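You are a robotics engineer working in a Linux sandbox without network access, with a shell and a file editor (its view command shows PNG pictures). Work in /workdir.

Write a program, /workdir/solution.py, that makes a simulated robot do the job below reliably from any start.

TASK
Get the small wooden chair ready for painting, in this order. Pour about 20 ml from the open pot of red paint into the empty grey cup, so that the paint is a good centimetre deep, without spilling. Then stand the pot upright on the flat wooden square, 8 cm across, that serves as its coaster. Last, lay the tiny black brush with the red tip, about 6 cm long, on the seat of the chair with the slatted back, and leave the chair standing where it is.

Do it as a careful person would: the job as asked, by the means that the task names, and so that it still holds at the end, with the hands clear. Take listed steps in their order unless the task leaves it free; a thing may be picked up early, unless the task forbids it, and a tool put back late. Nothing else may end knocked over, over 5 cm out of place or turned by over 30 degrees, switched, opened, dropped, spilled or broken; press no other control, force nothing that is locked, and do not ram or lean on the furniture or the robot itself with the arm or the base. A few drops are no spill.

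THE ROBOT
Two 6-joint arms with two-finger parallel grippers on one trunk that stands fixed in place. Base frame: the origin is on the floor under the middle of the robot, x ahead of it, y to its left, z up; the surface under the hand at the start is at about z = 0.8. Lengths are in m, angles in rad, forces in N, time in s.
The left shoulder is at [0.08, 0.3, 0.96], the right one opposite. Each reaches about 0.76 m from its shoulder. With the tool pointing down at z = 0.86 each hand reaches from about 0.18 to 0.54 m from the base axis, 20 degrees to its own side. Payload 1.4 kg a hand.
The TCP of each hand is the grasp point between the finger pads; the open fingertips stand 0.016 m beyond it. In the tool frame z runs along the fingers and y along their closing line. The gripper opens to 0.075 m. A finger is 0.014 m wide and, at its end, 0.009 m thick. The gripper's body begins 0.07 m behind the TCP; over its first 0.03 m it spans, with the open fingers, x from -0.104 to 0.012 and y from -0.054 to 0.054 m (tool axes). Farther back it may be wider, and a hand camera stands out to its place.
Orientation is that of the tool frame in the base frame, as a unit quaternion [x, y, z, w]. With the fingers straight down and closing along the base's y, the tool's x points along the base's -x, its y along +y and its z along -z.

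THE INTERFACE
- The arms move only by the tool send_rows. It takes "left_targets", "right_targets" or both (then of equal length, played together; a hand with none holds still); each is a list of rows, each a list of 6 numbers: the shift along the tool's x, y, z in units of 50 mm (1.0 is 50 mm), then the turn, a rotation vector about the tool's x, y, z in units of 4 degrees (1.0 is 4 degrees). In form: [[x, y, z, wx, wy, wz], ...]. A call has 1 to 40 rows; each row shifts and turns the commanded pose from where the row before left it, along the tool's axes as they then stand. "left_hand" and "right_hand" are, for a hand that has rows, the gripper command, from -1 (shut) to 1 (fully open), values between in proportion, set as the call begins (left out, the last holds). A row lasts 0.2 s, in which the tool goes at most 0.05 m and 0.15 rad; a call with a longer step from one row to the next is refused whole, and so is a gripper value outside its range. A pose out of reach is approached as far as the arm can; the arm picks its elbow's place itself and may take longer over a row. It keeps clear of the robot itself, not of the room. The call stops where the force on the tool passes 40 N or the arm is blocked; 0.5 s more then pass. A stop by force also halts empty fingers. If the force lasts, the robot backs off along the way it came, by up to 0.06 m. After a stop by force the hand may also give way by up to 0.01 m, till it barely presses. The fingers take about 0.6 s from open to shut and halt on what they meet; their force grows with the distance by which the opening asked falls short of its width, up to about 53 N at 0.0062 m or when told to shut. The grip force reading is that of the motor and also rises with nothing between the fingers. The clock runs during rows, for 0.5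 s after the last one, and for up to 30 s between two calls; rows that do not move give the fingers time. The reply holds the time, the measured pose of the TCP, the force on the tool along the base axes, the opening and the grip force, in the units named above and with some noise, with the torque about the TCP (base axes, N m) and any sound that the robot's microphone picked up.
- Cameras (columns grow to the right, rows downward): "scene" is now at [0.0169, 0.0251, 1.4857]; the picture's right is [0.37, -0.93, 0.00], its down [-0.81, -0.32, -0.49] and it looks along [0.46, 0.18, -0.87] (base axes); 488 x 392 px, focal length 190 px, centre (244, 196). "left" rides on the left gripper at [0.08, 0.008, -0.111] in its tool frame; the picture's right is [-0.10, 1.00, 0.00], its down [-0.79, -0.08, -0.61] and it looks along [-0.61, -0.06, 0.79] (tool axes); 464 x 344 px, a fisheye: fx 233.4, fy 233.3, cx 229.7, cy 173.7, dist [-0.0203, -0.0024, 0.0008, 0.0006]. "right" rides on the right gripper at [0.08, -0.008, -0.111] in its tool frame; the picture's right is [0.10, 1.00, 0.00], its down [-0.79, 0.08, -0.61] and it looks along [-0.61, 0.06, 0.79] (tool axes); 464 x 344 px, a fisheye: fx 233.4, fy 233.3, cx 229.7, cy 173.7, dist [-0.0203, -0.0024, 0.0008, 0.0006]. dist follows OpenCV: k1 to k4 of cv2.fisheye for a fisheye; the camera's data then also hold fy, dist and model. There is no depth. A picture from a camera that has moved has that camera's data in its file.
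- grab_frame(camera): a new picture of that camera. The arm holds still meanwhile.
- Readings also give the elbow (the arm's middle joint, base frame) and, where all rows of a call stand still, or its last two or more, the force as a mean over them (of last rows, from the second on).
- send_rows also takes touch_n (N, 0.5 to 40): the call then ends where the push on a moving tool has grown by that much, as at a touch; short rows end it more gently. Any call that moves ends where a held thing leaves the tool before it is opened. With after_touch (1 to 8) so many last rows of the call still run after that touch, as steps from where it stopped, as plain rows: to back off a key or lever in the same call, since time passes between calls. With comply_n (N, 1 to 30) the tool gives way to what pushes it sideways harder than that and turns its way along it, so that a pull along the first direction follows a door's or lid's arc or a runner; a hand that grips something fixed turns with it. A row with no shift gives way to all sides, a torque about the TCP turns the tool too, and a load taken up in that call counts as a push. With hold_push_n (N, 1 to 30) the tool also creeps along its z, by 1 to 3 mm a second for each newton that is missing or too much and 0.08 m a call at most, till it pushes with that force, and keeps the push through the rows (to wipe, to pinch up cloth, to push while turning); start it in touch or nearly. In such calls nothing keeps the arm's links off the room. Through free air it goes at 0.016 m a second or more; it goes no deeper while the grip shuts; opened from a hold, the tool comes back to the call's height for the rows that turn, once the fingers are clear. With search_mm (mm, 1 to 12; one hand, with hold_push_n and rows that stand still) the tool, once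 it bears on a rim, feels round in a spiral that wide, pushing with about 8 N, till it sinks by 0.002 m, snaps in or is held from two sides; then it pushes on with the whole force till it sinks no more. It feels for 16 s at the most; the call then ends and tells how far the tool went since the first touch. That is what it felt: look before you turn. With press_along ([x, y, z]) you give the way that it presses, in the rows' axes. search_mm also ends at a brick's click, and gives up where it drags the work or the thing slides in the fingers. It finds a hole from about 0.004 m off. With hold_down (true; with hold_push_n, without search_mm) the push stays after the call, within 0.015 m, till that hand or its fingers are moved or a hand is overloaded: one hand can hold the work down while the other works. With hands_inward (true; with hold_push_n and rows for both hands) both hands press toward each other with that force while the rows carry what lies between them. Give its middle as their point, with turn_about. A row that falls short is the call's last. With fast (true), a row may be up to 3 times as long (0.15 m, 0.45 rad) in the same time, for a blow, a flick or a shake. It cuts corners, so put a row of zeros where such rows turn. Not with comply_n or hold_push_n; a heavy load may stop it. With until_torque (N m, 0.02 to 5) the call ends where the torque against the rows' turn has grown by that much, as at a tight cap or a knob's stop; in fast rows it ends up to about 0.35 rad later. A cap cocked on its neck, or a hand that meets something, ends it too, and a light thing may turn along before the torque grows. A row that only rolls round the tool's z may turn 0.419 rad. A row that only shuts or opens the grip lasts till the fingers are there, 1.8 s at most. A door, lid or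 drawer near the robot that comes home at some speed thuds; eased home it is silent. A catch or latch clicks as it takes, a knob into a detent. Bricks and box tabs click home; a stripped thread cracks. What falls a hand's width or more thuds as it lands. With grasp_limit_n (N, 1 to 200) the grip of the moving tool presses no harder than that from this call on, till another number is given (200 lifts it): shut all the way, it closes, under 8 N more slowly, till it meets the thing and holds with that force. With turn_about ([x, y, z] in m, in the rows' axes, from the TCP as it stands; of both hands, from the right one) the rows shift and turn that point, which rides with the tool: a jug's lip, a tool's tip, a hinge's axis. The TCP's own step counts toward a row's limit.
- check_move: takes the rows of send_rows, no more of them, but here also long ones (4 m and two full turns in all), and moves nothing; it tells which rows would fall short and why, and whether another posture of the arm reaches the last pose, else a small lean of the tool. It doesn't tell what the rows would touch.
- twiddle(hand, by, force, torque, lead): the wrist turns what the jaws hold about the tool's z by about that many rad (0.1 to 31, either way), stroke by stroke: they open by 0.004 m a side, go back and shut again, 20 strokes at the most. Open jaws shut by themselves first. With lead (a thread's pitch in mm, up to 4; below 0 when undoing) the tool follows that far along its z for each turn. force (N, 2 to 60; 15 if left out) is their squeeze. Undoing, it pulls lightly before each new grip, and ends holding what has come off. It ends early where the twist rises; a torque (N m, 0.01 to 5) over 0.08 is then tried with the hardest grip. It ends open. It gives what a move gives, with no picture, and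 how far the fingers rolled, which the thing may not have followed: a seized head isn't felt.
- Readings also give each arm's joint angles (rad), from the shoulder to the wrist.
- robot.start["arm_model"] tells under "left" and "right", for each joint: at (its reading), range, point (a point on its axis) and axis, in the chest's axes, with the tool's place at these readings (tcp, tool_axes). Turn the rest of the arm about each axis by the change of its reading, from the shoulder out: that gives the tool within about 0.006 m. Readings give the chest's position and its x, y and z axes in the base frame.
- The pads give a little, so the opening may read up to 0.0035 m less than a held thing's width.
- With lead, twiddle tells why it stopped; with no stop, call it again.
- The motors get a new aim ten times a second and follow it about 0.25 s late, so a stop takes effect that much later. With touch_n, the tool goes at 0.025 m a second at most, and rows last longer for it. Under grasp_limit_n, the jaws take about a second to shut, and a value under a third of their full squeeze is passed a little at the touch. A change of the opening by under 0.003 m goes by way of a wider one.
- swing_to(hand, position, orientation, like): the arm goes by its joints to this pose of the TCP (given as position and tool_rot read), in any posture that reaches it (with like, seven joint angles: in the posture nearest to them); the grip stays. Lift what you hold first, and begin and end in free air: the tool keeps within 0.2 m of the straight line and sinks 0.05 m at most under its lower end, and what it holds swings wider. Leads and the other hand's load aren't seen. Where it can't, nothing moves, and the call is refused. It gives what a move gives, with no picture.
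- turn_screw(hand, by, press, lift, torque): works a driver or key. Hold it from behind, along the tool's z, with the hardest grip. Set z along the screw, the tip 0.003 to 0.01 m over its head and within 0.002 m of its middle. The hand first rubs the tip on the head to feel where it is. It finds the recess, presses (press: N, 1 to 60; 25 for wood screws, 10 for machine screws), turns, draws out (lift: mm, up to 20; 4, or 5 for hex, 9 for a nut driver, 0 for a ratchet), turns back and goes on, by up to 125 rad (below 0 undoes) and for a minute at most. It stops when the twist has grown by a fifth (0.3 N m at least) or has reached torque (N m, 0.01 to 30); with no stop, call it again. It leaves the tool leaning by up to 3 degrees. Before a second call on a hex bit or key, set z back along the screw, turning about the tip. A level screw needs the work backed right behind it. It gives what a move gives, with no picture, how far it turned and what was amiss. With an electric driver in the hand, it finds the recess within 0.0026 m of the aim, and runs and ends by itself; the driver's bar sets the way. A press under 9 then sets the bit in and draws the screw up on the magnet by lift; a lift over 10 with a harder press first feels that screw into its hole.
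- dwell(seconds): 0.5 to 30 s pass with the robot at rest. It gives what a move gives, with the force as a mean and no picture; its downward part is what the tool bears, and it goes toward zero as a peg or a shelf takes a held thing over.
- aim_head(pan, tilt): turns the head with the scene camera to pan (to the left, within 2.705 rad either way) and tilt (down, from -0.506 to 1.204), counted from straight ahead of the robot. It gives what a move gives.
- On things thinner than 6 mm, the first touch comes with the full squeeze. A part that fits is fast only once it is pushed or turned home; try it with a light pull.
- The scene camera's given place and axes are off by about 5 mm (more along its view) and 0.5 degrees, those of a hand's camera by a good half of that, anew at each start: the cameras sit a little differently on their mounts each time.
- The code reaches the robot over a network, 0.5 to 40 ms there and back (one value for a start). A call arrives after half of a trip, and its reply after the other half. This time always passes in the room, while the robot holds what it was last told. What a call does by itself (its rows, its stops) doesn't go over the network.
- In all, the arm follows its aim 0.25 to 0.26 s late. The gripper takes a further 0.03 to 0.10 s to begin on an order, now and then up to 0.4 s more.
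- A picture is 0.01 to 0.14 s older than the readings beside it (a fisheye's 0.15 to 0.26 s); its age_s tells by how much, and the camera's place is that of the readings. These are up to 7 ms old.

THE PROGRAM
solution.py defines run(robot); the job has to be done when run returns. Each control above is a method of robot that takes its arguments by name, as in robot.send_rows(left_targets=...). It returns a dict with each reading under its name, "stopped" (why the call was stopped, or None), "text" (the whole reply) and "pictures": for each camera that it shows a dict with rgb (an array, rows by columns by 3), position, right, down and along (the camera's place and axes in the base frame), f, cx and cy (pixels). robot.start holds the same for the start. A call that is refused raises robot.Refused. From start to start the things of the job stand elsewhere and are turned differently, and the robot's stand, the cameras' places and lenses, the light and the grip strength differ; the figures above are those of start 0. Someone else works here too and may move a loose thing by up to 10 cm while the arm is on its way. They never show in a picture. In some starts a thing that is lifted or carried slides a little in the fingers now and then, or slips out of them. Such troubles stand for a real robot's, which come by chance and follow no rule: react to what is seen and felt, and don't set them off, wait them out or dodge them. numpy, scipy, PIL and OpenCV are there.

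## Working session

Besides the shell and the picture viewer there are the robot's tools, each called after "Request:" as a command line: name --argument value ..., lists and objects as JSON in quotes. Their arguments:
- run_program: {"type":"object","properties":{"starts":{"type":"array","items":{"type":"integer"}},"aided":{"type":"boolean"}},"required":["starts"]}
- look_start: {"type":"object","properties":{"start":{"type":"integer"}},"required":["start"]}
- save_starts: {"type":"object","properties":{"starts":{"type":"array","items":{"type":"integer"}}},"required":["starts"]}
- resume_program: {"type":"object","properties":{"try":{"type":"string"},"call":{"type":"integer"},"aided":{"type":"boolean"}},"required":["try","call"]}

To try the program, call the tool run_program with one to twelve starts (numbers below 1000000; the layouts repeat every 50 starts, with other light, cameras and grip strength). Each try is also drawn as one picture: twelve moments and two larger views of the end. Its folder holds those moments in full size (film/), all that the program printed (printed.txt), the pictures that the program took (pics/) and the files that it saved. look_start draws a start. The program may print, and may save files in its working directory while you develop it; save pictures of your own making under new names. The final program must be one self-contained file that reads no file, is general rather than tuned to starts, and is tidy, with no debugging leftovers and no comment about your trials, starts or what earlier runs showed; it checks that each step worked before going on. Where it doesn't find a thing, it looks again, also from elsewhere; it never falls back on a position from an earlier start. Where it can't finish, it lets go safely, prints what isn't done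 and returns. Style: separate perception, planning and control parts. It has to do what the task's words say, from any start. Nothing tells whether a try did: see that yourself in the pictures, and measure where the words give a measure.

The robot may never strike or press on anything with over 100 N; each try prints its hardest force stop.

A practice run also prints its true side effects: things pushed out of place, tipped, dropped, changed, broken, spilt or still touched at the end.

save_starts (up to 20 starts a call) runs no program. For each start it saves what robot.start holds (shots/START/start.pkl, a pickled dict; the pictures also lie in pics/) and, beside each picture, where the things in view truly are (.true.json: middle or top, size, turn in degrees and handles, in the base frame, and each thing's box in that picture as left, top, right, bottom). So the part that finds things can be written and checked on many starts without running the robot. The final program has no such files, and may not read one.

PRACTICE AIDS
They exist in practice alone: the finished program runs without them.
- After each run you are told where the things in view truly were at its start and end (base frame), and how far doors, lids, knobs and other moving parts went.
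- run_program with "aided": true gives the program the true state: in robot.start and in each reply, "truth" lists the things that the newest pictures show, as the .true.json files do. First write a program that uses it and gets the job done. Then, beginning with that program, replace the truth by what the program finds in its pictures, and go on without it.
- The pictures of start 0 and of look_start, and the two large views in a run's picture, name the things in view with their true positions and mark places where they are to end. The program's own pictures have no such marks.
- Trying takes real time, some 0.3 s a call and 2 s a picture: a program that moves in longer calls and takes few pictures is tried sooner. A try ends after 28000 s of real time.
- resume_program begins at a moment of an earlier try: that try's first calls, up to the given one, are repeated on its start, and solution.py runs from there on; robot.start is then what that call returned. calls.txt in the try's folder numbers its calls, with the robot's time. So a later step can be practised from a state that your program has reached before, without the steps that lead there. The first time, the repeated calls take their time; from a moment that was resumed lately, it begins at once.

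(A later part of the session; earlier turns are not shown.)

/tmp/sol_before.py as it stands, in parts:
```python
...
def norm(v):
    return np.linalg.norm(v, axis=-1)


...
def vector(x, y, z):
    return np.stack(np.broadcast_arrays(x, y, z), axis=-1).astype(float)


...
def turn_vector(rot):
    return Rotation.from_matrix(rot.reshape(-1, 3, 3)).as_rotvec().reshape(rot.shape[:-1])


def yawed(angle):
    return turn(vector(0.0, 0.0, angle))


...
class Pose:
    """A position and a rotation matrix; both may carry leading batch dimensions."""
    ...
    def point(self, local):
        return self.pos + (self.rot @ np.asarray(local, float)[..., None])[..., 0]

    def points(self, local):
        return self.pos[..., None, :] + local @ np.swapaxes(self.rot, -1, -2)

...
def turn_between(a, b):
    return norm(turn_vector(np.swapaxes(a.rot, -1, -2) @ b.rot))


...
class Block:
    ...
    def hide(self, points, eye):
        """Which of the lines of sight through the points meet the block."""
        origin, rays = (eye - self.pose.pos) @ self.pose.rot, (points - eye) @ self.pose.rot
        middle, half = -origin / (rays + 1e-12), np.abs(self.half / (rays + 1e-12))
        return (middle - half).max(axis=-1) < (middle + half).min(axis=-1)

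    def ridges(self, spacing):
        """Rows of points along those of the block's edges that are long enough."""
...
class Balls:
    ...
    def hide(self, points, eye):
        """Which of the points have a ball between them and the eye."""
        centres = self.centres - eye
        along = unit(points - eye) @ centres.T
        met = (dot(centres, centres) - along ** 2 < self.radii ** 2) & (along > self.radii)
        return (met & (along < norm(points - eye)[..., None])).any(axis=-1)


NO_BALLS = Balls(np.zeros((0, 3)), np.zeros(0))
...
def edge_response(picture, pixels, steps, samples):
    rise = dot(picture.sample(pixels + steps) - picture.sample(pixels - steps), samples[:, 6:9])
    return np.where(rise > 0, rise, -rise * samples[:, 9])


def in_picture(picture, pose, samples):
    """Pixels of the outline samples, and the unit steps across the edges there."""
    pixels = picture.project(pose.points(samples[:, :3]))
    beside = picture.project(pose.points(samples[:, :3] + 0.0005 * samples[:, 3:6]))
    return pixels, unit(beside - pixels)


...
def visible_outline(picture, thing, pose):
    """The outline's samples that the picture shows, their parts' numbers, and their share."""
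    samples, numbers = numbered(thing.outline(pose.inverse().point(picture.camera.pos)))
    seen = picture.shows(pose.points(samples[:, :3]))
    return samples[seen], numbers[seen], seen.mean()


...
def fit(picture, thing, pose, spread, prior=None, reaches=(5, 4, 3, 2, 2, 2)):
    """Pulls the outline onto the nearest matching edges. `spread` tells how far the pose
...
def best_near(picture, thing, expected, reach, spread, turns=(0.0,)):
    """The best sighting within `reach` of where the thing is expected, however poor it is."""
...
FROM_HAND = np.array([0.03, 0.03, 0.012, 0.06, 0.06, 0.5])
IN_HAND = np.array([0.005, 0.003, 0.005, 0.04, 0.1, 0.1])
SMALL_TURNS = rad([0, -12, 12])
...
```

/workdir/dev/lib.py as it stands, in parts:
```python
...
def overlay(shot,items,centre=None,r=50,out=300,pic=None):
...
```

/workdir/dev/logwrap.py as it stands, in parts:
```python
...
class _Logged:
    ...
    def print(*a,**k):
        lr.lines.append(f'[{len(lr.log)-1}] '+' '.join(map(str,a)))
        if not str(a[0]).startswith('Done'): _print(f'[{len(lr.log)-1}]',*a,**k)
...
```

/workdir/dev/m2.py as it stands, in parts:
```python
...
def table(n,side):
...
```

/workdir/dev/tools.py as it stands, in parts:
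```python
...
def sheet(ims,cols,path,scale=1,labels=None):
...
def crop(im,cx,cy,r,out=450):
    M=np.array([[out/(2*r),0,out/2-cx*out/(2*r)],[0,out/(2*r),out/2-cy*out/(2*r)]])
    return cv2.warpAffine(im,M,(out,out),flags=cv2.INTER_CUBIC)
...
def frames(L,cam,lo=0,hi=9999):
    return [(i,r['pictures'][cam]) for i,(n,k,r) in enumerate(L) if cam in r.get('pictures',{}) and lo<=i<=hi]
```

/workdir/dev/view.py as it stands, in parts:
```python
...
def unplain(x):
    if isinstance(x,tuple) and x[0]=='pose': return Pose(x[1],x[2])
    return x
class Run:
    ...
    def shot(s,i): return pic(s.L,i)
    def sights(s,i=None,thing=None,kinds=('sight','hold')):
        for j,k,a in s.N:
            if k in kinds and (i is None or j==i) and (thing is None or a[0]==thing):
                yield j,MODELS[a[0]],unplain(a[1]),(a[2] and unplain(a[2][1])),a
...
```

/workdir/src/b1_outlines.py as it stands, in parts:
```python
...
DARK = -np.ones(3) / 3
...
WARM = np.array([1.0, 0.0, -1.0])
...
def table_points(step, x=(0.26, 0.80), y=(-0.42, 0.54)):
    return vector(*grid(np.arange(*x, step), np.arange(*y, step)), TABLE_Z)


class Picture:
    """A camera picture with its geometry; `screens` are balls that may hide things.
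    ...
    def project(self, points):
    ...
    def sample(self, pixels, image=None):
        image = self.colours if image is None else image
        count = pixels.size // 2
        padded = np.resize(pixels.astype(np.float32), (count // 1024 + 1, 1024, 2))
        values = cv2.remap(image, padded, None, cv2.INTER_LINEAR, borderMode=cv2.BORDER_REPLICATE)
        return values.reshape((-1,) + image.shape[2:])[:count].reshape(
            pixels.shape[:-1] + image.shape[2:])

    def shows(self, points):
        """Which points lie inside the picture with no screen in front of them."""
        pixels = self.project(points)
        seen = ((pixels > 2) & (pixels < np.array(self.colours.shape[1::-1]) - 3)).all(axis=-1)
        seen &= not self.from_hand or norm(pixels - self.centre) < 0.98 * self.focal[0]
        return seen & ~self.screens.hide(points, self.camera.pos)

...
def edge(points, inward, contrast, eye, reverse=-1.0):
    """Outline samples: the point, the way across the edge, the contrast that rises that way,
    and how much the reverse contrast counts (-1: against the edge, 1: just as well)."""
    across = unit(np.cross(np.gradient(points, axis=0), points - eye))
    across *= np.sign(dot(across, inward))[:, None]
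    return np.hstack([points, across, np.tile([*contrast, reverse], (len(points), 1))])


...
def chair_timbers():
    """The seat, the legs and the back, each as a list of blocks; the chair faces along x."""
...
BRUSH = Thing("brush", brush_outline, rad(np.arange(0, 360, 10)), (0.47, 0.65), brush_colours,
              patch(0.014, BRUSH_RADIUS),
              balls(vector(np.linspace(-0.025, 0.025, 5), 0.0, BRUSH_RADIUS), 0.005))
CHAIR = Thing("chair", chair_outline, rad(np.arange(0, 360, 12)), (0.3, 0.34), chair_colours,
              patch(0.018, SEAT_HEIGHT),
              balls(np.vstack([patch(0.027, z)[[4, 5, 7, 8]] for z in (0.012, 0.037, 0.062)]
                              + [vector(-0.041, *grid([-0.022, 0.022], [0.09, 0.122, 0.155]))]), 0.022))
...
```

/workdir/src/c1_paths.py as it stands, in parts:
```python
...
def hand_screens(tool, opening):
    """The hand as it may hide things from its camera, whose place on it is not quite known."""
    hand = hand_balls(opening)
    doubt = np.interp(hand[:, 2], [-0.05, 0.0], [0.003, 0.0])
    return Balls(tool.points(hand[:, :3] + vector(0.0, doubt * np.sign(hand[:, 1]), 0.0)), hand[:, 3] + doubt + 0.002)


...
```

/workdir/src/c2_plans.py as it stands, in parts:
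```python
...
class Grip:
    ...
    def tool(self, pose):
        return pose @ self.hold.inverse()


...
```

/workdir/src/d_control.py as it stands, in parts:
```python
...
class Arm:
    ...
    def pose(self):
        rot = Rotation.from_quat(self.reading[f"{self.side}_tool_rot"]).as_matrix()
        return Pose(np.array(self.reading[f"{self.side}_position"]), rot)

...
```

```bash
cd /workdir; cat dev/heads.py dev/h1.py dev/h2.py; cat dev/x2.py | head -40; cat dev/ed.py
```

```text
from dev.view import *
import os
def screens_of(rd):
    b=NO_BALLS
    for s in SIDES:
        p=Pose(np.array(rd[f'{s}_position']),Rotation.from_quat(rd[f'{s}_tool_rot']).as_matrix()); b=b+arm_obstacle(s,inverse(s,p),.075)
    return b
def alltruth(L,upto):
    T={}
    for n,k,r in L[:upto+1]:
        for t in r.get('truth',[]): T[t['name']]=t
    for n,k,r in L[upto+1:]:
        for t in r.get('truth',[]): T.setdefault(t['name'],t)
    return T
def slim(rd): return {k:v for k,v in rd.items() if k.endswith(('position','tool_rot'))}
def build():
    H=pickle.load(open('dev/heads.pkl','rb')) if os.path.exists('dev/heads.pkl') else {}
    if not H:
        from dev.data import D
        for s in D: H[f'D{s}']=(D[s]['scene'],None,D[s]['truth'])
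        for s in range(20): st=load(s); H[f'S{s}']=(st['pictures']['scene'],slim(st),truth(s))
    for s in sorted(map(int,os.listdir('shots'))):
        if f'S{s}' not in H: st=load(s); H[f'S{s}']=(st['pictures']['scene'],slim(st),truth(s))
    for d in sorted(glob.glob('runs/*/notes.txt')):
        name=d.split('/')[1]
        if name in H: continue
        L=logpics(name)
        if 'truth' not in L[0][2]: continue
        
        if not frames(L,'scene',1): continue
        i,sh=frames(L,'scene',1)[0]; H[name]=(sh,None,alltruth(L,i))
    pickle.dump(H,open('dev/heads.pkl','wb')); return H
def picture(h): return Picture(h[0],screens_of(h[1]) if h[1] else NO_BALLS)
if __name__=='__main__': print(len(build()))
# wide search in hand pictures: true and false finds
from dev.heads import *
from multiprocessing import Pool
def jobs():
    J=[('S',s,side) for s in list(range(50,70))[::1] for side in ('left','right')][::3]
    for name in ['015_start14','015_start1','015_start15','015_start13','011_start10','011_start17','010_start12','010_start16','010_start18','010_start19']:
        R=Run(name); last=-99; n=0
        for j,m,e,p,a in R.sights(kinds=('sight',)):
            if j-last>25 and n<4: J.append(('R',name,j)); last=j; n+=1
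        if name in('015_start14','015_start1'): J+=[('R',name,j) for j,_ in frames(R.L,'left',283)[:3]]
    return J
def one(job):
    if job[0]=='S': st=load(job[1]); sh=st['pictures'][job[2]]; T=truth(job[1]); rd=st; side=job[2]
    else:
        L=logpics(job[1]); side=L[job[2]][1]['camera']; sh=pic(L,job[2]); T=alltruth(L,job[2]); rd=next(r for n,k,r in L[job[2]::-1] if f'{side}_position' in r)
    tool=Pose(np.array(rd[f'{side}_position']),Rotation.from_quat(rd[f'{side}_tool_rot']).as_matrix()); w=rd[f'{side}_gripper_width']; h=hand_balls(w)
    P=Picture(sh,Balls(tool.points(h[:,:3]),h[:,3]+.002)); held=.04<w<.05
    if held: P=P.behind(Balls(tool.pos[None],np.array([.036])))
    out=[]; sc=Scene()
    for t in [MODELS[n] for n in sys.argv[1].split(',')]:
        if held and t is POT or t is BRUSH and w<.01: continue
        tp=tpose(T,t.name); t0=time.process_time(); ax=P.camera.axis(2); spot=(P.camera.pos+ax*(TABLE_Z-P.camera.pos[2])/min(ax[2],-.5))[:2] if tp is None or visible_outline(P,t,tp)[2]<.85 or norm(tp.pos-P.camera.pos)>.45 else tp.pos[:2]+np.random.default_rng(0).normal(size=2)*.04
        C=close_candidates(P,t,spot,.14)
        ok=lambda x:tp is not None and norm(x.pose.pos-tp.pos)<.06 and (t is not CHAIR or abs(wrap(x.pose.yaw-tp.yaw))<.4)
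        vis=0 if tp is None else visible_outline(P,t,tp)[2]; bad=sorted([x for x in C if not ok(x)],key=lambda x:-x.merit)
        near=bad and min(T.values(),key=lambda o:norm(bad[0].pose.pos[:2]-o['centre'][:2]))
        out.append((t.name,job,vis,0 if tp is None else norm(tp.pos-P.camera.pos),max([x.merit for x in C if ok(x)]+[0]),bad[0].merit if bad else 0,bad and (near['name'],int(1000*norm(bad[0].pose.pos[:2]-near['centre'][:2])),float(round(bad[0].visible,1))),time.process_time()-t0))
    return out
if __name__=='__main__':
    with Pool(2) as p: O=sum(p.map(one,jobs(),1),[])
    pickle.dump(O,open('dev/h1.pkl','wb'))
    for t in [MODELS[n] for n in sys.argv[1].split(',')]:
        o=[x for x in O if x[0]==t.name]; v=[x for x in o if x[2]>.85 and x[3]<.45]; th=t.least_scores[1]
        print(t.name,len(o),'visible',len(v),'found',sum(x[4]>max(th,x[5]) for x in v),np.percentile([x[4] for x in v],[10,30,50]),'t %.1f'%np.mean([x[7] for x in o]))
        print('  missed',' '.join(f"{str(x[1][1])[-2:]}:{x[1][2]}({x[4]:.2f})" for x in v if x[4]<=max(th,x[5])))
        print('  false',' '.join(f"{str(x[1][1])[-2:]}:{x[1][2]}({x[5]:.2f} {x[6][0][-12:]} {x[6][1]} v{x[6][2]})" for x in o if x[5]>max(th,x[4])))
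from dev.h1 import *
from dev.s1 import parts
def setup(job):
    if job[0]=='S': st=load(job[1]); sh=st['pictures'][job[2]]; T=truth(job[1]); rd=st; side=job[2]
    else:
        L=logpics(job[1]); side=L[job[2]][1]['camera']; sh=pic(L,job[2]); T=alltruth(L,job[2]); rd=next(r for n,k,r in L[job[2]::-1] if f'{side}_position' in r)
    tool=Pose(np.array(rd[f'{side}_position']),Rotation.from_quat(rd[f'{side}_tool_rot']).as_matrix()); w=rd[f'{side}_gripper_width']; h=hand_balls(w)
    return sh,Picture(sh,Balls(tool.points(h[:,:3]),h[:,3]+.002)),T
if __name__=='__main__':
  tiles=[];lab=[]; t=MODELS[sys.argv[1]]; O=pickle.load(open('dev/h1.pkl','rb')); th=t.least_scores[1]
  for x in O:
    if x[0]!=t.name: continue
    miss=x[2]>.85 and x[3]<.45 and x[4]<=max(th,x[5]); false=x[5]>max(th,x[4])
    if not(miss or false): continue
    sh,P,T=setup(x[1]); tp=tpose(T,t.name); ax=P.camera.axis(2)
    spot=tp.pos[:2]+np.random.default_rng(0).normal(size=2)*.04 if x[2]>.85 and x[3]<.45 else (P.camera.pos+ax*(TABLE_Z-P.camera.pos[2])/min(ax[2],-.5))[:2]
    if false: s=max(close_candidates(P,t,spot,.14),key=lambda s:s.merit)
    else: t.least_scores=(0,0); s=track(P,t,tp,.04,FROM_HAND,rad([0,-12,12]) if len(t.yaws)>1 else [0.]); t.least_scores=(0,th)
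    sp=P.sample(P.project(s.pose.pos+t.spots)); l=-sp@DARK
    print(str(x[1][1])[-2:],x[1][2],'F' if false else 'M','%.2f z%.0f tilt%.0f'%(s.score,(s.pose.pos[2]-.8)*1000,np.degrees(s.pose.tilt)),has_colours(P,t,s.pose.pos,close_cup_colours if t is CUP else t.colours),np.percentile(l,[0,85]).round(2),parts(P,t,s.pose)[:5].round(1))
    c=s.pose.point(t.middle); tiles.append(overlay(sh,[(t,s.pose)],c,(.1 if t is CHAIR else .06)/P.pixel_size(c),200,P)[::-1,::-1].copy()); lab.append(f"{str(x[1][1])[-2:]}:{x[1][2]} {'F' if false else 'M'}")
  sheet(tiles,6,'pics/a.png',labels=lab)
from dev.heads import *
from multiprocessing import Pool
H=build()
def make(radius,surface,tipw=1.2):
    def outline(eye):
        ahead, middle = np.array([1.0, 0.0, 0.0]), BRUSH_RADIUS * UP
        aside = radius * unit(np.cross(ahead, eye))
        facing = unit(np.cross(aside, ahead))*surface*0.00194
        handle = np.linspace(BRUSH_HANDLE[0] + 0.002, BRUSH_HANDLE[1] - 0.002, 12)[:, None] * ahead
        tip = np.linspace(BRUSH_HANDLE[1] + 0.003, BRUSH_HALF - 0.007, 4)[:, None] * ahead
        span = np.linspace(-0.4, 0.4, 4)[:, None] * aside + facing
        parts = [edge(middle + handle + s * aside, -s * aside, 4 * DARK, eye) for s in (-1, 1)]
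        parts.append(np.vstack([edge(middle + tip + tipw * s * aside, -s * aside, 6 * RED, eye) for s in (-1, 1)]))
        parts.append(np.vstack([edge(middle + BRUSH_HANDLE[0] * ahead + span, ahead, 4 * DARK, eye),
                                edge(middle + BRUSH_HANDLE[1] * ahead + span, ahead, 6 * RED, eye)]))
        return parts
    return outline
A=[(0.0022,0,1.2),(0.0022,.95,1.3),(0.003,0,1.2),(0.003,.95,1.3),(0.004,0,1.2)]
V=[replace(BRUSH,outline=make(*a)) for a in A]
def one(k):
    h=H[k]; P=picture(h); T=h[2]; tp=tpose(T,'brush'); sc=Scene()
    if tp is None or visible_outline(P,BRUSH,tp)[2]<.9: return None
    TP={t:tpose(T,t.name) for t in THINGS if tpose(T,t.name) is not None}; out=[]
    for t in V:
        C=[replace(s,score=s.score*sc.credit(t,s.pose)) for s in candidates(P,t,t.colours)]
        ok=lambda x:norm(x.pose.pos-tp.pos)<.028
        good=[x for x in C if ok(x)]; bad=[x for x in C if not ok(x) and assign(P.camera.pos,{BRUSH:[x]},[(a,b) for a,b in TP.items() if a is not BRUSH])]
        out.append((max([x.merit for x in good]+[0]),max([x.merit for x in bad]+[0])))
    return out
keys=[k for k in H if k[0]!='S']
with Pool(2) as p: r=np.array([x for x in p.map(one,keys,1) if x])
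for a,v in zip(A,r.transpose(1,0,2)): print(a,len(v),'true',np.percentile(v[:,0],[5,10,25,50]),'rival',np.percentile(v[:,1],[50,90,100]),'margin',np.percentile(v[:,0]-v[:,1],[5,10,25,50]))
def sub(path, old, new, count=1):
    path='/workdir/src/'+path
    s=open(path).read(); assert old in s, (path, old); open(path,'w').write(s.replace(old,new,count))
def between(path, start, end, new):
    path='/workdir/src/'+path
    s=open(path).read(); a=s.index(start); b=s.index(end,a+1) if end else len(s); open(path,'w').write(s[:a]+new+s[b:])
```

```bash
cd /workdir; cat > dev/y.py <<'E'
from dev.view import *
for name,i in (('027_start26',103),('027_start26',6),('027_start28',13),('020_start4',6),('023_start55',None)):
    R=Run(name)
    if i is None: i=max([j for j,_ in frames(R.L,'left')],key=lambda j:Picture(R.shot(j)).glare)
    if not R.L[i][2].get('pictures'): i=frames(R.L,'scene')[0][0]
    sh=R.shot(i); P=Picture(sh); t=table_points(.005); s=P.sample(P.project(t[P.shows(t)]),sh['rgb'].astype(np.float32))
    print(name,i,round(P.glare,2),(sh['rgb'][100,100]/P.colours[100,100]).round())
    m=s.min(1)
    for lo in (120,160,190,210,220,230,240,250):
        k=(m>=lo)&(m<lo+10)
        if k.sum()>20: print('  ',lo,k.sum(),np.median(s[k],0).round(),(np.median(s[k],0)/np.median(s[k],0).min()).round(3))
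E
python -m dev.y
```

```text
027_start26 103 0.21 [204. 212. 244.]
   120 374 [126. 129. 151.] [1.    1.02  1.192]
   160 367 [167. 171. 200.] [1.    1.027 1.199]
   190 2129 [195. 203. 235.] [1.    1.042 1.208]
   210 724 [215. 223. 254.] [1.    1.041 1.185]
   220 538 [225. 233. 255.] [1.    1.037 1.133]
   230 600 [235. 244. 255.] [1.    1.039 1.085]
   240 1080 [246. 254. 255.] [1.    1.032 1.034]
   250 1401 [254. 255. 255.] [1.    1.003 1.003]
027_start26 6 0.25 [216. 222. 250.]
   120 264 [127. 128. 149.] [1.    1.004 1.172]
   160 693 [169. 169. 190.] [1.001 1.    1.13 ]
   190 1858 [195. 200. 229.] [1.    1.027 1.175]
   210 3128 [214. 220. 248.] [1.    1.029 1.162]
   220 2297 [225. 232. 254.] [1.    1.03  1.128]
   230 940 [234. 239. 255.] [1.    1.025 1.091]
   240 887 [247. 251. 255.] [1.    1.015 1.032]
   250 402 [251. 254. 255.] [1.    1.011 1.015]
027_start28 13 0.03 [226. 228. 246.]
   120 126 [129. 126. 140.] [1.026 1.    1.117]
   160 558 [169. 167. 183.] [1.015 1.    1.095]
   190 863 [196. 198. 223.] [1.    1.008 1.137]
   210 1203 [216. 218. 243.] [1.    1.008 1.124]
   220 2048 [226. 228. 247.] [1.    1.008 1.093]
   230 2484 [235. 235. 248.] [1.    1.    1.055]
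   240 1116 [242. 241. 248.] [1.005 1.    1.027]
020_start4 6 0.67 [255. 255. 255.]
   120 310 [125. 124. 138.] [1.006 1.    1.11 ]
   160 311 [167. 166. 185.] [1.005 1.    1.112]
   190 254 [198. 195. 215.] [1.013 1.    1.102]
   210 794 [252. 220. 218.] [1.159 1.009 1.   ]
   220 834 [227. 227. 250.] [1.    1.001 1.105]
   230 1356 [236. 237. 255.] [1.    1.004 1.08 ]
   240 1713 [247. 247. 255.] [1.    1.003 1.033]
   250 10093 [255. 255. 255.] [1. 1. 1.]
023_start55 8 0.62 [255. 255. 255.]
   120 140 [129. 126. 133.] [1.026 1.    1.061]
   160 261 [173. 167. 174.] [1.036 1.    1.04 ]
   190 246 [202. 196. 207.] [1.028 1.    1.054]
   210 398 [224. 216. 228.] [1.038 1.    1.053]
   220 567 [234. 227. 238.] [1.034 1.    1.051]
   230 1366 [241. 235. 253.] [1.025 1.    1.073]
   240 1278 [250. 245. 255.] [1.021 1.    1.038]
   250 9655 [255. 255. 255.] [1. 1. 1.]
```

```bash
cd /workdir; cat > dev/g2.py <<'E'
from dev.heads import *
from multiprocessing import Pool
class New(Picture):
    def __init__(s,shot,screens=NO_BALLS):
        super().__init__(shot,screens)
        raw=shot['rgb'].astype(np.float32); table=table_points(0.015); pixels=s.project(table[s.shows(table)])
        samples=s.sample(pixels,raw); clean=samples[samples.max(axis=1)<=max(247,samples.max(axis=1).min())]
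        hue=np.median(clean[clean.min(axis=1)>=np.percentile(clean.min(axis=1),60)],axis=0)
        c=raw/hue; w=np.clip((raw-244)/8,0,1)
        c=c+w*(c.max(axis=-1,keepdims=True)-c)
        light=s.sample(pixels,c).min(axis=1)
        s.colours=(c/np.percentile(light,75)).astype(np.float32)
def job(name):
    R=Run(name); out=[]; last=-9
    for j,m,e,p,a in R.sights(kinds=('sight','hold')):
        if not R.L[j][2].get('pictures') or p is None: continue
        arm=a[3]; tool=unplain(arm[2]); scr=hand_screens(tool,arm[3])
        if arm[4] and arm[4][2]!=m.name:
            g=tool@unplain(arm[4][3]); b=MODELS[arm[4][2]].body; scr=scr+Balls(g.points(b[:,:3]),b[:,3])
        held=bool(arm[4]) and arm[4][2]==m.name
        A,B=Picture(R.shot(j),scr),New(R.shot(j),scr)
        a_,b_=[fit(P,m,p,IN_HAND if held else FROM_HAND,e,reaches=(3,2,2)) for P in (A,B)]
        out.append((m.name+'H'*held,A.glare,a_.score,b_.score,1000*norm(a_.pose.point(m.middle)-b_.pose.point(m.middle)),name,j))
    return out
if __name__=='__main__':
    O=sum(Pool(2).map(job,[d[5:] for d in sorted(glob.glob('runs/02[3-7]*'))]),[])
    pickle.dump(O,open('dev/g2.pkl','wb'))
    for t in sorted({o[0] for o in O}):
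        for lo,hi in ((0,.03),(.03,.2),(.2,1)):
            v=np.array([o[2:5] for o in O if o[0]==t and lo<=o[1]<hi])
            if len(v): print(t,lo,len(v),'old',np.percentile(v[:,0],[0,5,50]),'new',np.percentile(v[:,1],[0,5,50]),'diff',np.percentile(v[:,1]-v[:,0],[0,5,50,95]),'mm',np.percentile(v[:,2],[50,100]).round(1))
E
export OMP_NUM_THREADS=1 OPENBLAS_NUM_THREADS=1; time python -m dev.g2
```

```text
brush 0 81 old [0.582 0.702 0.937] new [0.582 0.704 0.941] diff [0.    0.    0.001 0.004] mm [0.  0.3]
brush 0.03 22 old [0.726 0.791 0.907] new [0.729 0.792 0.908] diff [0.    0.    0.001 0.003] mm [0.  0.4]
brush 0.2 22 old [0.63  0.642 0.87 ] new [0.631 0.645 0.875] diff [-0.009 -0.008  0.001  0.006] mm [0.1 0.5]
chair 0 84 old [0.333 0.373 0.524] new [0.334 0.371 0.528] diff [-0.008 -0.002  0.003  0.013] mm [0.  0.9]
chair 0.03 18 old [0.419 0.471 0.6  ] new [0.416 0.44  0.606] diff [-0.062 -0.049  0.005  0.027] mm [0.1 2.6]
chair 0.2 15 old [0.405 0.422 0.53 ] new [0.362 0.391 0.544] diff [-0.074 -0.047 -0.001  0.079] mm [0.3 1.6]
coaster 0 52 old [0.374 0.442 0.752] new [0.377 0.442 0.754] diff [-0.001 -0.     0.001  0.006] mm [0.  0.2]
coaster 0.03 18 old [0.578 0.604 0.715] new [0.579 0.604 0.715] diff [-0.002 -0.001  0.001  0.025] mm [0.  2.5]
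coaster 0.2 31 old [0.367 0.485 0.733] new [0.367 0.515 0.734] diff [-0.015 -0.011  0.003  0.064] mm [0.2 3.9]
cup 0 336 old [0.45  0.569 0.716] new [0.453 0.574 0.717] diff [-0.001  0.     0.001  0.009] mm [0.  0.2]
cup 0.03 42 old [0.568 0.607 0.699] new [0.571 0.627 0.703] diff [-0.001  0.     0.002  0.009] mm [0.  0.2]
cup 0.2 108 old [0.558 0.614 0.718] new [0.564 0.619 0.721] diff [-0.18  -0.008  0.001  0.015] mm [0.1 1. ]
pot 0 144 old [0.424 0.468 0.579] new [0.425 0.469 0.582] diff [-0.001 -0.     0.001  0.007] mm [0.  0.2]
pot 0.03 48 old [0.404 0.428 0.555] new [0.409 0.43  0.555] diff [-0.002  0.001  0.002  0.012] mm [0.  0.2]
pot 0.2 85 old [0.374 0.432 0.551] new [0.375 0.431 0.551] diff [-0.018 -0.006  0.002  0.018] mm [0.1 0.8]
potH 0 380 old [0.298 0.353 0.477] new [0.301 0.353 0.479] diff [-0.011 -0.001  0.001  0.006] mm [0.  1.4]
potH 0.03 67 old [0.303 0.349 0.465] new [0.308 0.359 0.466] diff [-0.     0.001  0.003  0.015] mm [0.  0.1]
potH 0.2 133 old [0.287 0.315 0.469] new [0.286 0.315 0.476] diff [-0.033 -0.004  0.002  0.017] mm [0.  0.4]
real	1m28.400s
user	2m27.271s
sys	0m1.370s
```

```bash
cd /workdir; cat > dev/y.py <<'E'
from dev.g2 import *
R=Run('027_start26'); tiles=[]
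for i in (103,185):
    for j,m,e,p,a in R.sights(i,'chair'):
        arm=a[3]; scr=hand_screens(unplain(arm[2]),arm[3])
        for cls in (Picture,New):
            P=cls(R.shot(j),scr); rng=np.random.default_rng(0)
            F=[fit(P,CHAIR,Pose(e.pos+rng.normal(size=3)*[.008,.008,.005]+[-.006,.005,0],yawed(rng.normal()*.06)@e.rot),FROM_HAND,e) for _ in range(60)]
            s=max(F,key=lambda s:s.score); b=best_near(P,CHAIR,e,0.04,FROM_HAND,SMALL_TURNS)
            sam,num,share=visible_outline(P,CHAIR,s.pose); px,nr=in_picture(P,s.pose,sam); r=np.tanh(edge_response(P,px,1.2*nr,sam))
            print(i,cls.__name__,round(b.score,2),round(s.score,2),(s.pose.pos-e.pos)*1000,np.degrees(turn_vector(s.pose.rot@e.rot.T)),[(int((num==n).sum()),round(float(r[num==n].mean()),2)) for n in np.unique(num)])
            tiles.append(overlay(R.shot(j),[(CHAIR,s.pose)],None,110,420,P)[::-1,::-1].copy())
            if i==103:
                v=P.colours@(7*WARM+1.5*DARK)+1.5; c=P.project(s.pose.point(CHAIR.middle)); tiles.append(crop(np.repeat(np.clip(v*80+60,0,255).astype(np.uint8)[...,None],3,2),c[0],c[1],110,420)[::-1,::-1].copy())
sheet(tiles[:6],3,'pics/a.png')
E
python -m dev.y
```

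```text
103 Picture 0.3 0.3 [-2.634  0.059 -3.586] [-1.76   2.227  7.11 ] [(46, 0.29), (35, 0.3), (78, 0.32)]
103 New 0.39 0.43 [-0.455  3.847 -0.599] [-1.121 -6.574 -0.884] [(56, 0.58), (40, 0.56), (89, 0.24)]
185 Picture 0.43 0.43 [-11.168   4.248  -1.677] [-1.981  1.818  0.432] [(46, 0.55), (39, 0.32), (80, 0.46)]
185 New 0.51 0.51 [-11.443   4.265  -1.89 ] [-1.768  2.111  0.116] [(46, 0.6), (39, 0.43), (80, 0.51)]
```

View /workdir/pics/a.png

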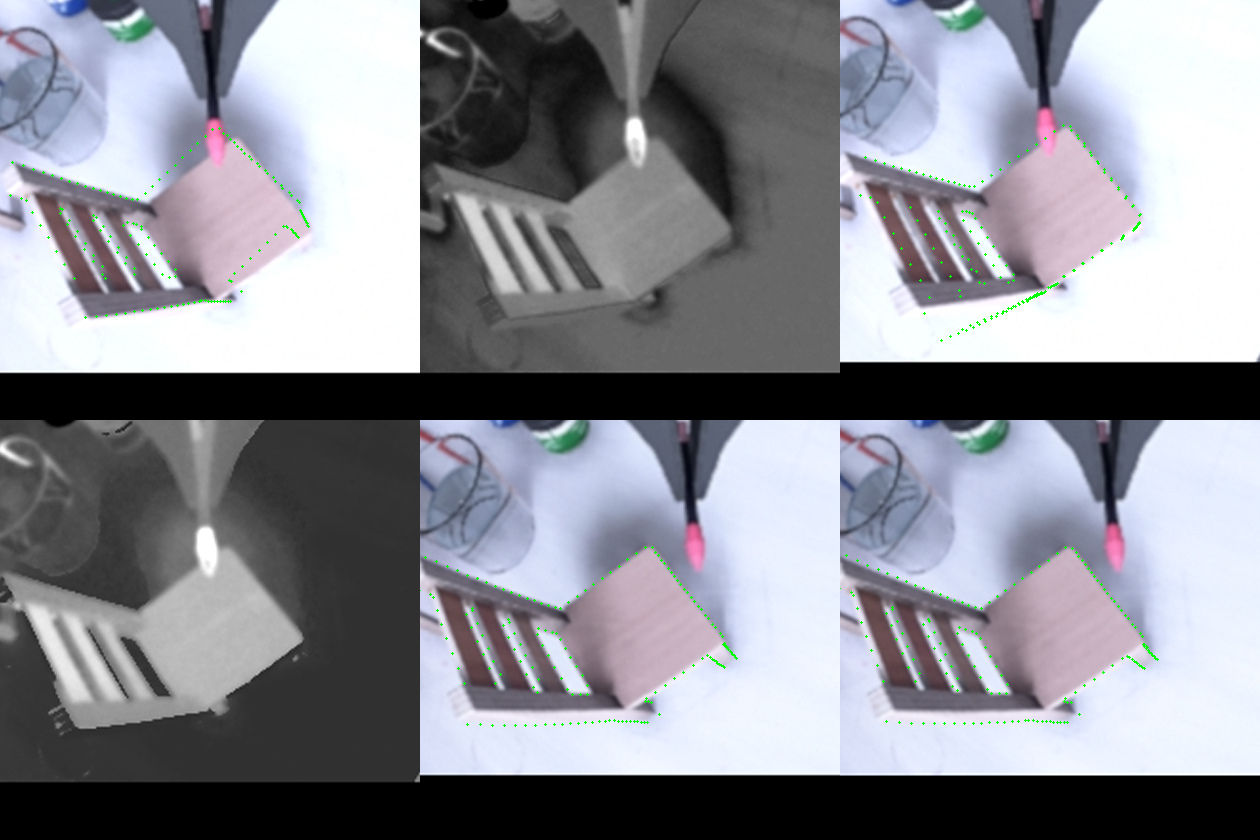

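```bash
cd /workdir; cat > dev/g3.py <<'E'
from dev.g2 import *
def make(w,d,rev=-1.0):
    def outline(eye):
        groups = chair_timbers(); blocks = sum(groups, []); parts = []
        for group, reverse in zip(groups, (rev, rev, 0.4 if eye[2] < 0.25 else rev)):
            samples = np.vstack([edge(line, block.pose.pos - line, w * WARM + d * DARK, eye, reverse) for block in group for line in block.ridges(0.006)])
            beside = samples[:, :3] - 0.004 * norm(eye) * samples[:, 3:6]
            parts.append(samples[~np.any([block.hide(beside, eye) for block in blocks], axis=0)])
        return parts
    return replace(CHAIR,outline=outline)
V=[(Picture,7,1.5),(New,7,1.5),(Picture,11,2.5),(New,11,2.5),(New,11,4.5),(New,18,4)]
def job(name):
    R=Run(name); out=[]; n=0
    for j,m,e,p,a in R.sights(thing='chair',kinds=('sight',)):
        if not R.L[j][2].get('pictures'): continue
        arm=a[3]; tool=unplain(arm[2]); scr=hand_screens(tool,arm[3])
        if not(arm[4] and arm[4][2]=='brush'): continue
        g=tool@unplain(arm[4][3]); b=BRUSH.body; scr=scr+Balls(g.points(b[:,:3]),b[:,3]); n+=1
        if n>1: break
        row=[]
        for cls,w,d in V:
            P=cls(R.shot(j),scr); t=make(w,d)
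            s=best_near(P,t,e,0.04,FROM_HAND,SMALL_TURNS)
            bad=[best_near(P,t,x,0.024,FROM_HAND,SMALL_TURNS) for x in (e@Pose(np.zeros(3),yawed(np.pi/2)),e@Pose(vector(0,.06,0)))]
            row.append((s.score,max(b.score*(b.visible>.5)*(norm(b.pose.pos-s.pose.pos)>.02 or turn_between(b.pose,s.pose)>.4) for b in bad),np.degrees(s.pose.tilt),1000*norm(s.pose.point(CHAIR.middle)-(p or e).point(CHAIR.middle))))
        out.append((name,j,row))
    return out
if __name__=='__main__':
    O=sum(Pool(2).map(job,[d[5:] for d in sorted(glob.glob('runs/02[0-7]*'))],1),[])
    pickle.dump(O,open('dev/g3.pkl','wb')); A=np.array([o[2] for o in O]); print(len(A))
    for v,a in zip(V,A.transpose(1,0,2)): print(v[0].__name__,v[1:],'true',np.percentile(a[:,0],[0,5,15,50]),'false',np.percentile(a[:,1],[50,90,100]),'tilt',np.percentile(a[:,2],[50,90,100]).round(1),'mm',np.percentile(a[:,3],[50,90,100]).round(1))
E
export OMP_NUM_THREADS=1 OPENBLAS_NUM_THREADS=1; time python -m dev.g3
```

```text
Still running in the background as job /tmp/bash_jobs.1000/6b09e4d1f119 (pid 3185).
```

```bash
cat /tmp/bash_jobs.1000/6b09e4d1f119/stdout
```

```text
46
Picture (7, 1.5) true [0.295 0.426 0.487 0.555] false [0.322 0.458 0.493] tilt [2.4 4.4 5.7] mm [0.  0.2 6.1]
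New (7, 1.5) true [0.384 0.43  0.494 0.555] false [0.324 0.465 0.498] tilt [2.5 4.4 5.7] mm [0.1 0.8 4.6]
Picture (11, 2.5) true [0.414 0.581 0.654 0.723] false [0.438 0.607 0.641] tilt [2.6 5.  5.8] mm [0.2 1.1 4.7]
New (11, 2.5) true [0.496 0.585 0.659 0.721] false [0.446 0.618 0.652] tilt [2.5 5.1 5.8] mm [0.2 1.4 4.8]
New (11, 4.5) true [0.454 0.546 0.613 0.721] false [0.435 0.633 0.68 ] tilt [2.5 4.9 5.5] mm [ 0.7  4.8 31.1]
New (18, 4) true [0.585 0.725 0.788 0.841] false [0.54  0.723 0.776] tilt [2.6 5.3 5.8] mm [0.3 1.5 5.1]
```

Request:
run_program --starts '[31,32,33,34,35,36,37]'

```text
start 31: the program ran to its end; ended at 342 s after 153 calls; force stops 0; side effects: none; picture: runs/028_start31/film.png
truly, at the start (base frame, m): pot of red paint middle [0.4, -0.075, 0.823], turned 63.0 degrees; paint mixing cup middle [0.55, -0.079, 0.823], turned -14.0 degrees; seat blank middle [0.614, -0.207, 0.804], turned -101.0 degrees; stubby brush middle [0.482, 0.008, 0.802], turned -179.0 degrees; small wooden chair middle [0.444, 0.226, 0.885], turned -42.0 degrees; rinsing glass middle [0.665, 0.305, 0.846], turned 180.0 degrees; lid of the green paint middle [0.67, 0.195, 0.845], turned 180.0 degrees; pot of green paint middle [0.67, 0.195, 0.823], turned 180.0 degrees; model table middle [0.71, 0.425, 0.85], turned 172.0 degrees; lid of the blue paint middle [0.75, 0.195, 0.845], turned 180.0 degrees; lid of the red paint middle [0.7, 0.1, 0.806], turned -180.0 degrees; pot of blue paint middle [0.75, 0.195, 0.823], turned 180.0 degrees; beeswax block middle [0.675, 0.64, 0.811], turned -85.0 degrees; red art brush middle [0.825, 0.265, 0.805], turned 3.0 degrees
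truly, at the end (base frame, m): pot of red paint middle [0.61, -0.209, 0.832], turned -18.0 degrees; paint mixing cup middle [0.55, -0.079, 0.823], turned -14.0 degrees; seat blank middle [0.615, -0.207, 0.804], turned -101.0 degrees; stubby brush middle [0.453, 0.244, 0.873], turned 108.0 degrees; small wooden chair middle [0.448, 0.227, 0.885], turned -42.0 degrees
truly, parts that move: teach arm fore link turns from 0 (shut) to 100 (open) degrees: 0 at the start, 0 to 0 on the way, 0 at the end; teach arm hand turns from 0 (shut) to 110 (open) degrees: 0 at the start, 0 to 0 on the way, 0 at the end; teach arm upper link turns from 0 (shut) to 60 (open) degrees: -0 at the start, -0 to -0 on the way, -0 at the end; teach arm swivel turns from 0 (shut) to -45 (open) degrees: -0 at the start, -0 to -0 on the way, -0 at the end

start 32: the program ran to its end; ended at 338 s after 147 calls; force stops 0; side effects: none; picture: runs/028_start32/film.png
truly, at the start (base frame, m): pot of red paint middle [0.528, -0.19, 0.823], turned -91.0 degrees; paint mixing cup middle [0.591, 0.007, 0.823], turned 179.0 degrees; seat blank middle [0.653, -0.243, 0.804], turned -56.0 degrees; stubby brush middle [0.477, 0.041, 0.802], turned 132.0 degrees; small wooden chair middle [0.567, 0.414, 0.885], turned -151.0 degrees; rinsing glass middle [0.715, 0.355, 0.846], turned 180.0 degrees; lid of the green paint middle [0.72, 0.245, 0.845], turned 180.0 degrees; pot of green paint middle [0.72, 0.245, 0.823], turned 180.0 degrees; lid of the red paint middle [0.75, 0.15, 0.806], turned -180.0 degrees; model table middle [0.76, 0.475, 0.85], turned 172.0 degrees; lid of the blue paint middle [0.8, 0.245, 0.845], turned 180.0 degrees; pot of blue paint middle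 [0.8, 0.245, 0.823], turned 180.0 degrees
truly, at the end (base frame, m): pot of red paint middle [0.652, -0.24, 0.832], turned -63.0 degrees; paint mixing cup middle [0.591, 0.007, 0.823], turned 179.0 degrees; seat blank middle [0.653, -0.243, 0.804], turned -57.0 degrees; stubby brush middle [0.574, 0.395, 0.873], turned -133.0 degrees; small wooden chair middle [0.567, 0.414, 0.885], turned -151.0 degrees
truly, parts that move: teach arm fore link turns from 0 (shut) to 100 (open) degrees: 0 at the start, 0 to 0 on the way, 0 at the end; teach arm hand turns from 0 (shut) to 110 (open) degrees: 0 at the start, 0 to 0 on the way, 0 at the end; teach arm upper link turns from 0 (shut) to 60 (open) degrees: -0 at the start, -0 to -0 on the way, -0 at the end

start 33: the program ran to its end; ended at 342 s after 157 calls; force stops 0; side effects: none; picture: runs/028_start33/film.png
truly, at the start (base frame, m): pot of red paint middle [0.362, -0.009, 0.823], turned 176.0 degrees; paint mixing cup middle [0.517, 0.077, 0.823], turned 177.0 degrees; seat blank middle [0.468, -0.23, 0.804], turned 147.0 degrees; stubby brush middle [0.395, 0.077, 0.802], turned -73.0 degrees; small wooden chair middle [0.457, 0.39, 0.885], turned -38.0 degrees; rinsing glass middle [0.615, 0.355, 0.846], turned 180.0 degrees; lid of the green paint middle [0.62, 0.245, 0.845], turned 180.0 degrees; pot of green paint middle [0.62, 0.245, 0.823], turned 180.0 degrees; lid of the red paint middle [0.65, 0.15, 0.806], turned -180.0 degrees; model table middle [0.66, 0.475, 0.85], turned 172.0 degrees; lid of the blue paint middle [0.7, 0.245, 0.845], turned 180.0 degrees; pot of blue paint middle [0.7, 0.245, 0.823], turned 180.0 degrees
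truly, at the end (base frame, m): pot of red paint middle [0.474, -0.227, 0.832], turned 69.0 degrees; paint mixing cup middle [0.517, 0.077, 0.823], turned 177.0 degrees; seat blank middle [0.468, -0.23, 0.804], turned 147.0 degrees; stubby brush middle [0.465, 0.403, 0.873], turned -9.0 degrees; small wooden chair middle [0.457, 0.39, 0.885], turned -38.0 degrees
truly, parts that move: teach arm upper link turns from 0 (shut) to 60 (open) degrees: -0 at the start, -0 to -0 on the way, -0 at the end; teach arm fore link turns from 0 (shut) to 100 (open) degrees: 0 at the start, 0 to 0 on the way, 0 at the end; teach arm hand turns from 0 (shut) to 110 (open) degrees: 0 at the start, 0 to 0 on the way, 0 at the end

start 34: the program ran to its end; ended at 357 s after 152 calls; force stops 0; side effects: none; picture: runs/028_start34/film.png
truly, at the start (base frame, m): pot of red paint middle [0.521, -0.067, 0.823], turned -25.0 degrees; paint mixing cup middle [0.398, -0.031, 0.823], turned -32.0 degrees; seat blank middle [0.508, -0.22, 0.804], turned 150.0 degrees; stubby brush middle [0.375, 0.061, 0.802], turned -155.0 degrees; small wooden chair middle [0.45, 0.214, 0.885], turned -27.0 degrees; rinsing glass middle [0.615, 0.305, 0.846], turned 180.0 degrees; lid of the green paint middle [0.62, 0.195, 0.845], turned 180.0 degrees; pot of green paint middle [0.62, 0.195, 0.823], turned 180.0 degrees; model table middle [0.66, 0.425, 0.85], turned 172.0 degrees; lid of the blue paint middle [0.7, 0.195, 0.845], turned 180.0 degrees; pot of blue paint middle [0.7, 0.195, 0.823], turned 180.0 degrees; lid of the red paint middle [0.65, 0.1, 0.806], turned -180.0 degrees; red art brush middle [0.775, 0.265, 0.805], turned 3.0 degrees; blue art brush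 middle [0.78, 0.305, 0.805], turned -3.0 degrees; beeswax block middle [0.625, 0.64, 0.811], turned -85.0 degrees; model stool middle [0.83, 0.39, 0.837], turned -168.0 degrees
truly, at the end (base frame, m): pot of red paint middle [0.494, -0.281, 0.832], turned -2.0 degrees; paint mixing cup middle [0.398, -0.031, 0.823], turned -32.0 degrees; seat blank middle [0.496, -0.278, 0.804], turned 149.0 degrees; stubby brush middle [0.456, 0.228, 0.873], turned -177.0 degrees; small wooden chair middle [0.45, 0.215, 0.885], turned -27.0 degrees
truly, parts that move: teach arm fore link turns from 0 (shut) to 100 (open) degrees: 0 at the start, 0 to 0 on the way, 0 at the end; teach arm hand turns from 0 (shut) to 110 (open) degrees: 0 at the start, 0 to 0 on the way, 0 at the end; teach arm upper link turns from 0 (shut) to 60 (open) degrees: -0 at the start, -0 to -0 on the way, -0 at the end; teach arm swivel turns from 0 (shut) to -45 (open) degrees: -0 at the start, -0 to -0 on the way, -0 at the end

start 35: the program ran to its end; ended at 353 s after 152 calls; force stops 0; side effects: none; picture: runs/028_start35/film.png
truly, at the start (base frame, m): pot of red paint middle [0.431, 0.046, 0.823], turned 115.0 degrees; paint mixing cup middle [0.543, 0.131, 0.823], turned 73.0 degrees; seat blank middle [0.493, -0.126, 0.804], turned 100.0 degrees; stubby brush middle [0.372, 0.14, 0.802], turned 93.0 degrees; small wooden chair middle [0.498, 0.26, 0.885], turned 40.0 degrees; lid of the green paint middle [0.62, 0.295, 0.845], turned 180.0 degrees; pot of green paint middle [0.62, 0.295, 0.823], turned 180.0 degrees; rinsing glass middle [0.615, 0.405, 0.846], turned 180.0 degrees; lid of the red paint middle [0.65, 0.2, 0.806], turned -180.0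 degrees; lid of the blue paint middle [0.7, 0.295, 0.845], turned 180.0 degrees; pot of blue paint middle [0.7, 0.295, 0.823], turned 180.0 degrees; model table middle [0.66, 0.525, 0.85], turned 172.0 degrees; red art brush middle [0.775, 0.365, 0.805], turned 3.0 degrees; blue art brush middle [0.78, 0.405, 0.805], turned -3.0 degrees; stirring stick middle [0.83, 0.245, 0.802], turned -4.0 degrees
truly, at the end (base frame, m): pot of red paint middle [0.493, -0.126, 0.832], turned -174.0 degrees; paint mixing cup middle [0.543, 0.131, 0.823], turned 73.0 degrees; seat blank middle [0.493, -0.126, 0.804], turned 100.0 degrees; stubby brush middle [0.484, 0.273, 0.873], turned -112.0 degrees; small wooden chair middle [0.493, 0.262, 0.885], turned 39.0 degrees
truly, parts that move: teach arm upper link turns from 0 (shut) to 60 (open) degrees: -0 at the start, -0 to -0 on the way, -0 at the end; teach arm fore link turns from 0 (shut) to 100 (open) degrees: 0 at the start, 0 to 0 on the way, 0 at the end; teach arm hand turns from 0 (shut) to 110 (open) degrees: 0 at the start, 0 to 0 on the way, 0 at the end

start 36: the program ran to its end; ended at 433 s after 191 calls; force stops 0; side effects: none; picture: runs/028_start36/film.png
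truly, at the start (base frame, m): pot of red paint middle [0.592, 0.011, 0.823], turned 25.0 degrees; paint mixing cup middle [0.46, 0.12, 0.823], turned 39.0 degrees; seat blank middle [0.718, 0.007, 0.804], turned 77.0 degrees; stubby brush middle [0.441, 0.256, 0.802], turned 58.0 degrees; small wooden chair middle [0.546, 0.262, 0.885], turned 62.0 degrees; lid of the green paint middle [0.67, 0.295, 0.845], turned 180.0 degrees; pot of green paint middle [0.67, 0.295, 0.823], turned 180.0 degrees; rinsing glass middle [0.665, 0.405, 0.846], turned 180.0 degrees; lid of the red paint middle [0.7, 0.2, 0.806], turned -180.0 degrees; lid of the blue paint middle [0.75, 0.295, 0.845], turned 180.0 degrees; pot of blue paint middle [0.75, 0.295, 0.823], turned 180.0 degrees; model table middle [0.71, 0.525, 0.85], turned 172.0 degrees
truly, at the end (base frame, m): pot of red paint middle [0.723, 0.007, 0.832], turned 103.0 degrees; paint mixing cup middle [0.46, 0.12, 0.823], turned 39.0 degrees; seat blank middle [0.72, 0.006, 0.804], turned 77.0 degrees; stubby brush middle [0.532, 0.272, 0.873], turned 32.0 degrees; small wooden chair middle [0.546, 0.262, 0.885], turned 63.0 degrees
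truly, parts that move: teach arm fore link turns from 0 (shut) to 100 (open) degrees: 0 at the start, 0 to 0 on the way, 0 at the end; teach arm hand turns from 0 (shut) to 110 (open) degrees: 0 at the start, 0 to 0 on the way, 0 at the end; teach arm upper link turns from 0 (shut) to 60 (open) degrees: -0 at the start, -0 to -0 on the way, -0 at the end; teach arm swivel turns from 0 (shut) to -45 (open) degrees: -0 at the start, -0 to -0 on the way, -0 at the end

start 37: the program ran to its end; ended at 352 s after 153 calls; force stops 0; side effects: none; picture: runs/028_start37/film.png
truly, at the start (base frame, m): pot of red paint middle [0.524, 0.039, 0.823], turned -18.0 degrees; paint mixing cup middle [0.609, 0.024, 0.823], turned -95.0 degrees; seat blank middle [0.619, -0.196, 0.804], turned -49.0 degrees; stubby brush middle [0.402, 0.164, 0.802], turned -54.0 degrees; small wooden chair middle [0.454, 0.34, 0.885], turned -120.0 degrees; lid of the green paint middle [0.67, 0.295, 0.845], turned 180.0 degrees; pot of green paint middle [0.67, 0.295, 0.823], turned 180.0 degrees; lid of the red paint middle [0.7, 0.2, 0.806], turned -180.0 degrees; rinsing glass middle [0.665, 0.405, 0.846], turned 180.0 degrees; lid of the blue paint middle [0.75, 0.295, 0.845], turned 180.0 degrees; pot of blue paint middle [0.75, 0.295, 0.823], turned 180.0 degrees; model table middle [0.71, 0.525, 0.85], turned 172.0 degrees
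truly, at the end (base frame, m): pot of red paint middle [0.617, -0.193, 0.832], turned -50.0 degrees; paint mixing cup middle [0.609, 0.024, 0.823], turned -95.0 degrees; seat blank middle [0.619, -0.196, 0.804], turned -50.0 degrees; stubby brush middle [0.467, 0.328, 0.873], turned -90.0 degrees; small wooden chair middle [0.454, 0.34, 0.885], turned -120.0 degrees
truly, parts that move: teach arm hand turns from 0 (shut) to 110 (open) degrees: 0 at the start, 0 to 0 on the way, 0 at the end; teach arm fore link turns from 0 (shut) to 100 (open) degrees: 0 at the start, 0 to 0 on the way, 0 at the end; teach arm upper link turns from 0 (shut) to 60 (open) degrees: -0 at the start, -0 to -0 on the way, -0 at the end; teach arm swivel turns from 0 (shut) to -45 (open) degrees: -0 at the start, -0 to -0 on the way, -0 at the end; turntable plate turns from 0 (shut) to 90 (open) degrees: 0 at the start, 0 to 0 on the way, 0 at the end
```

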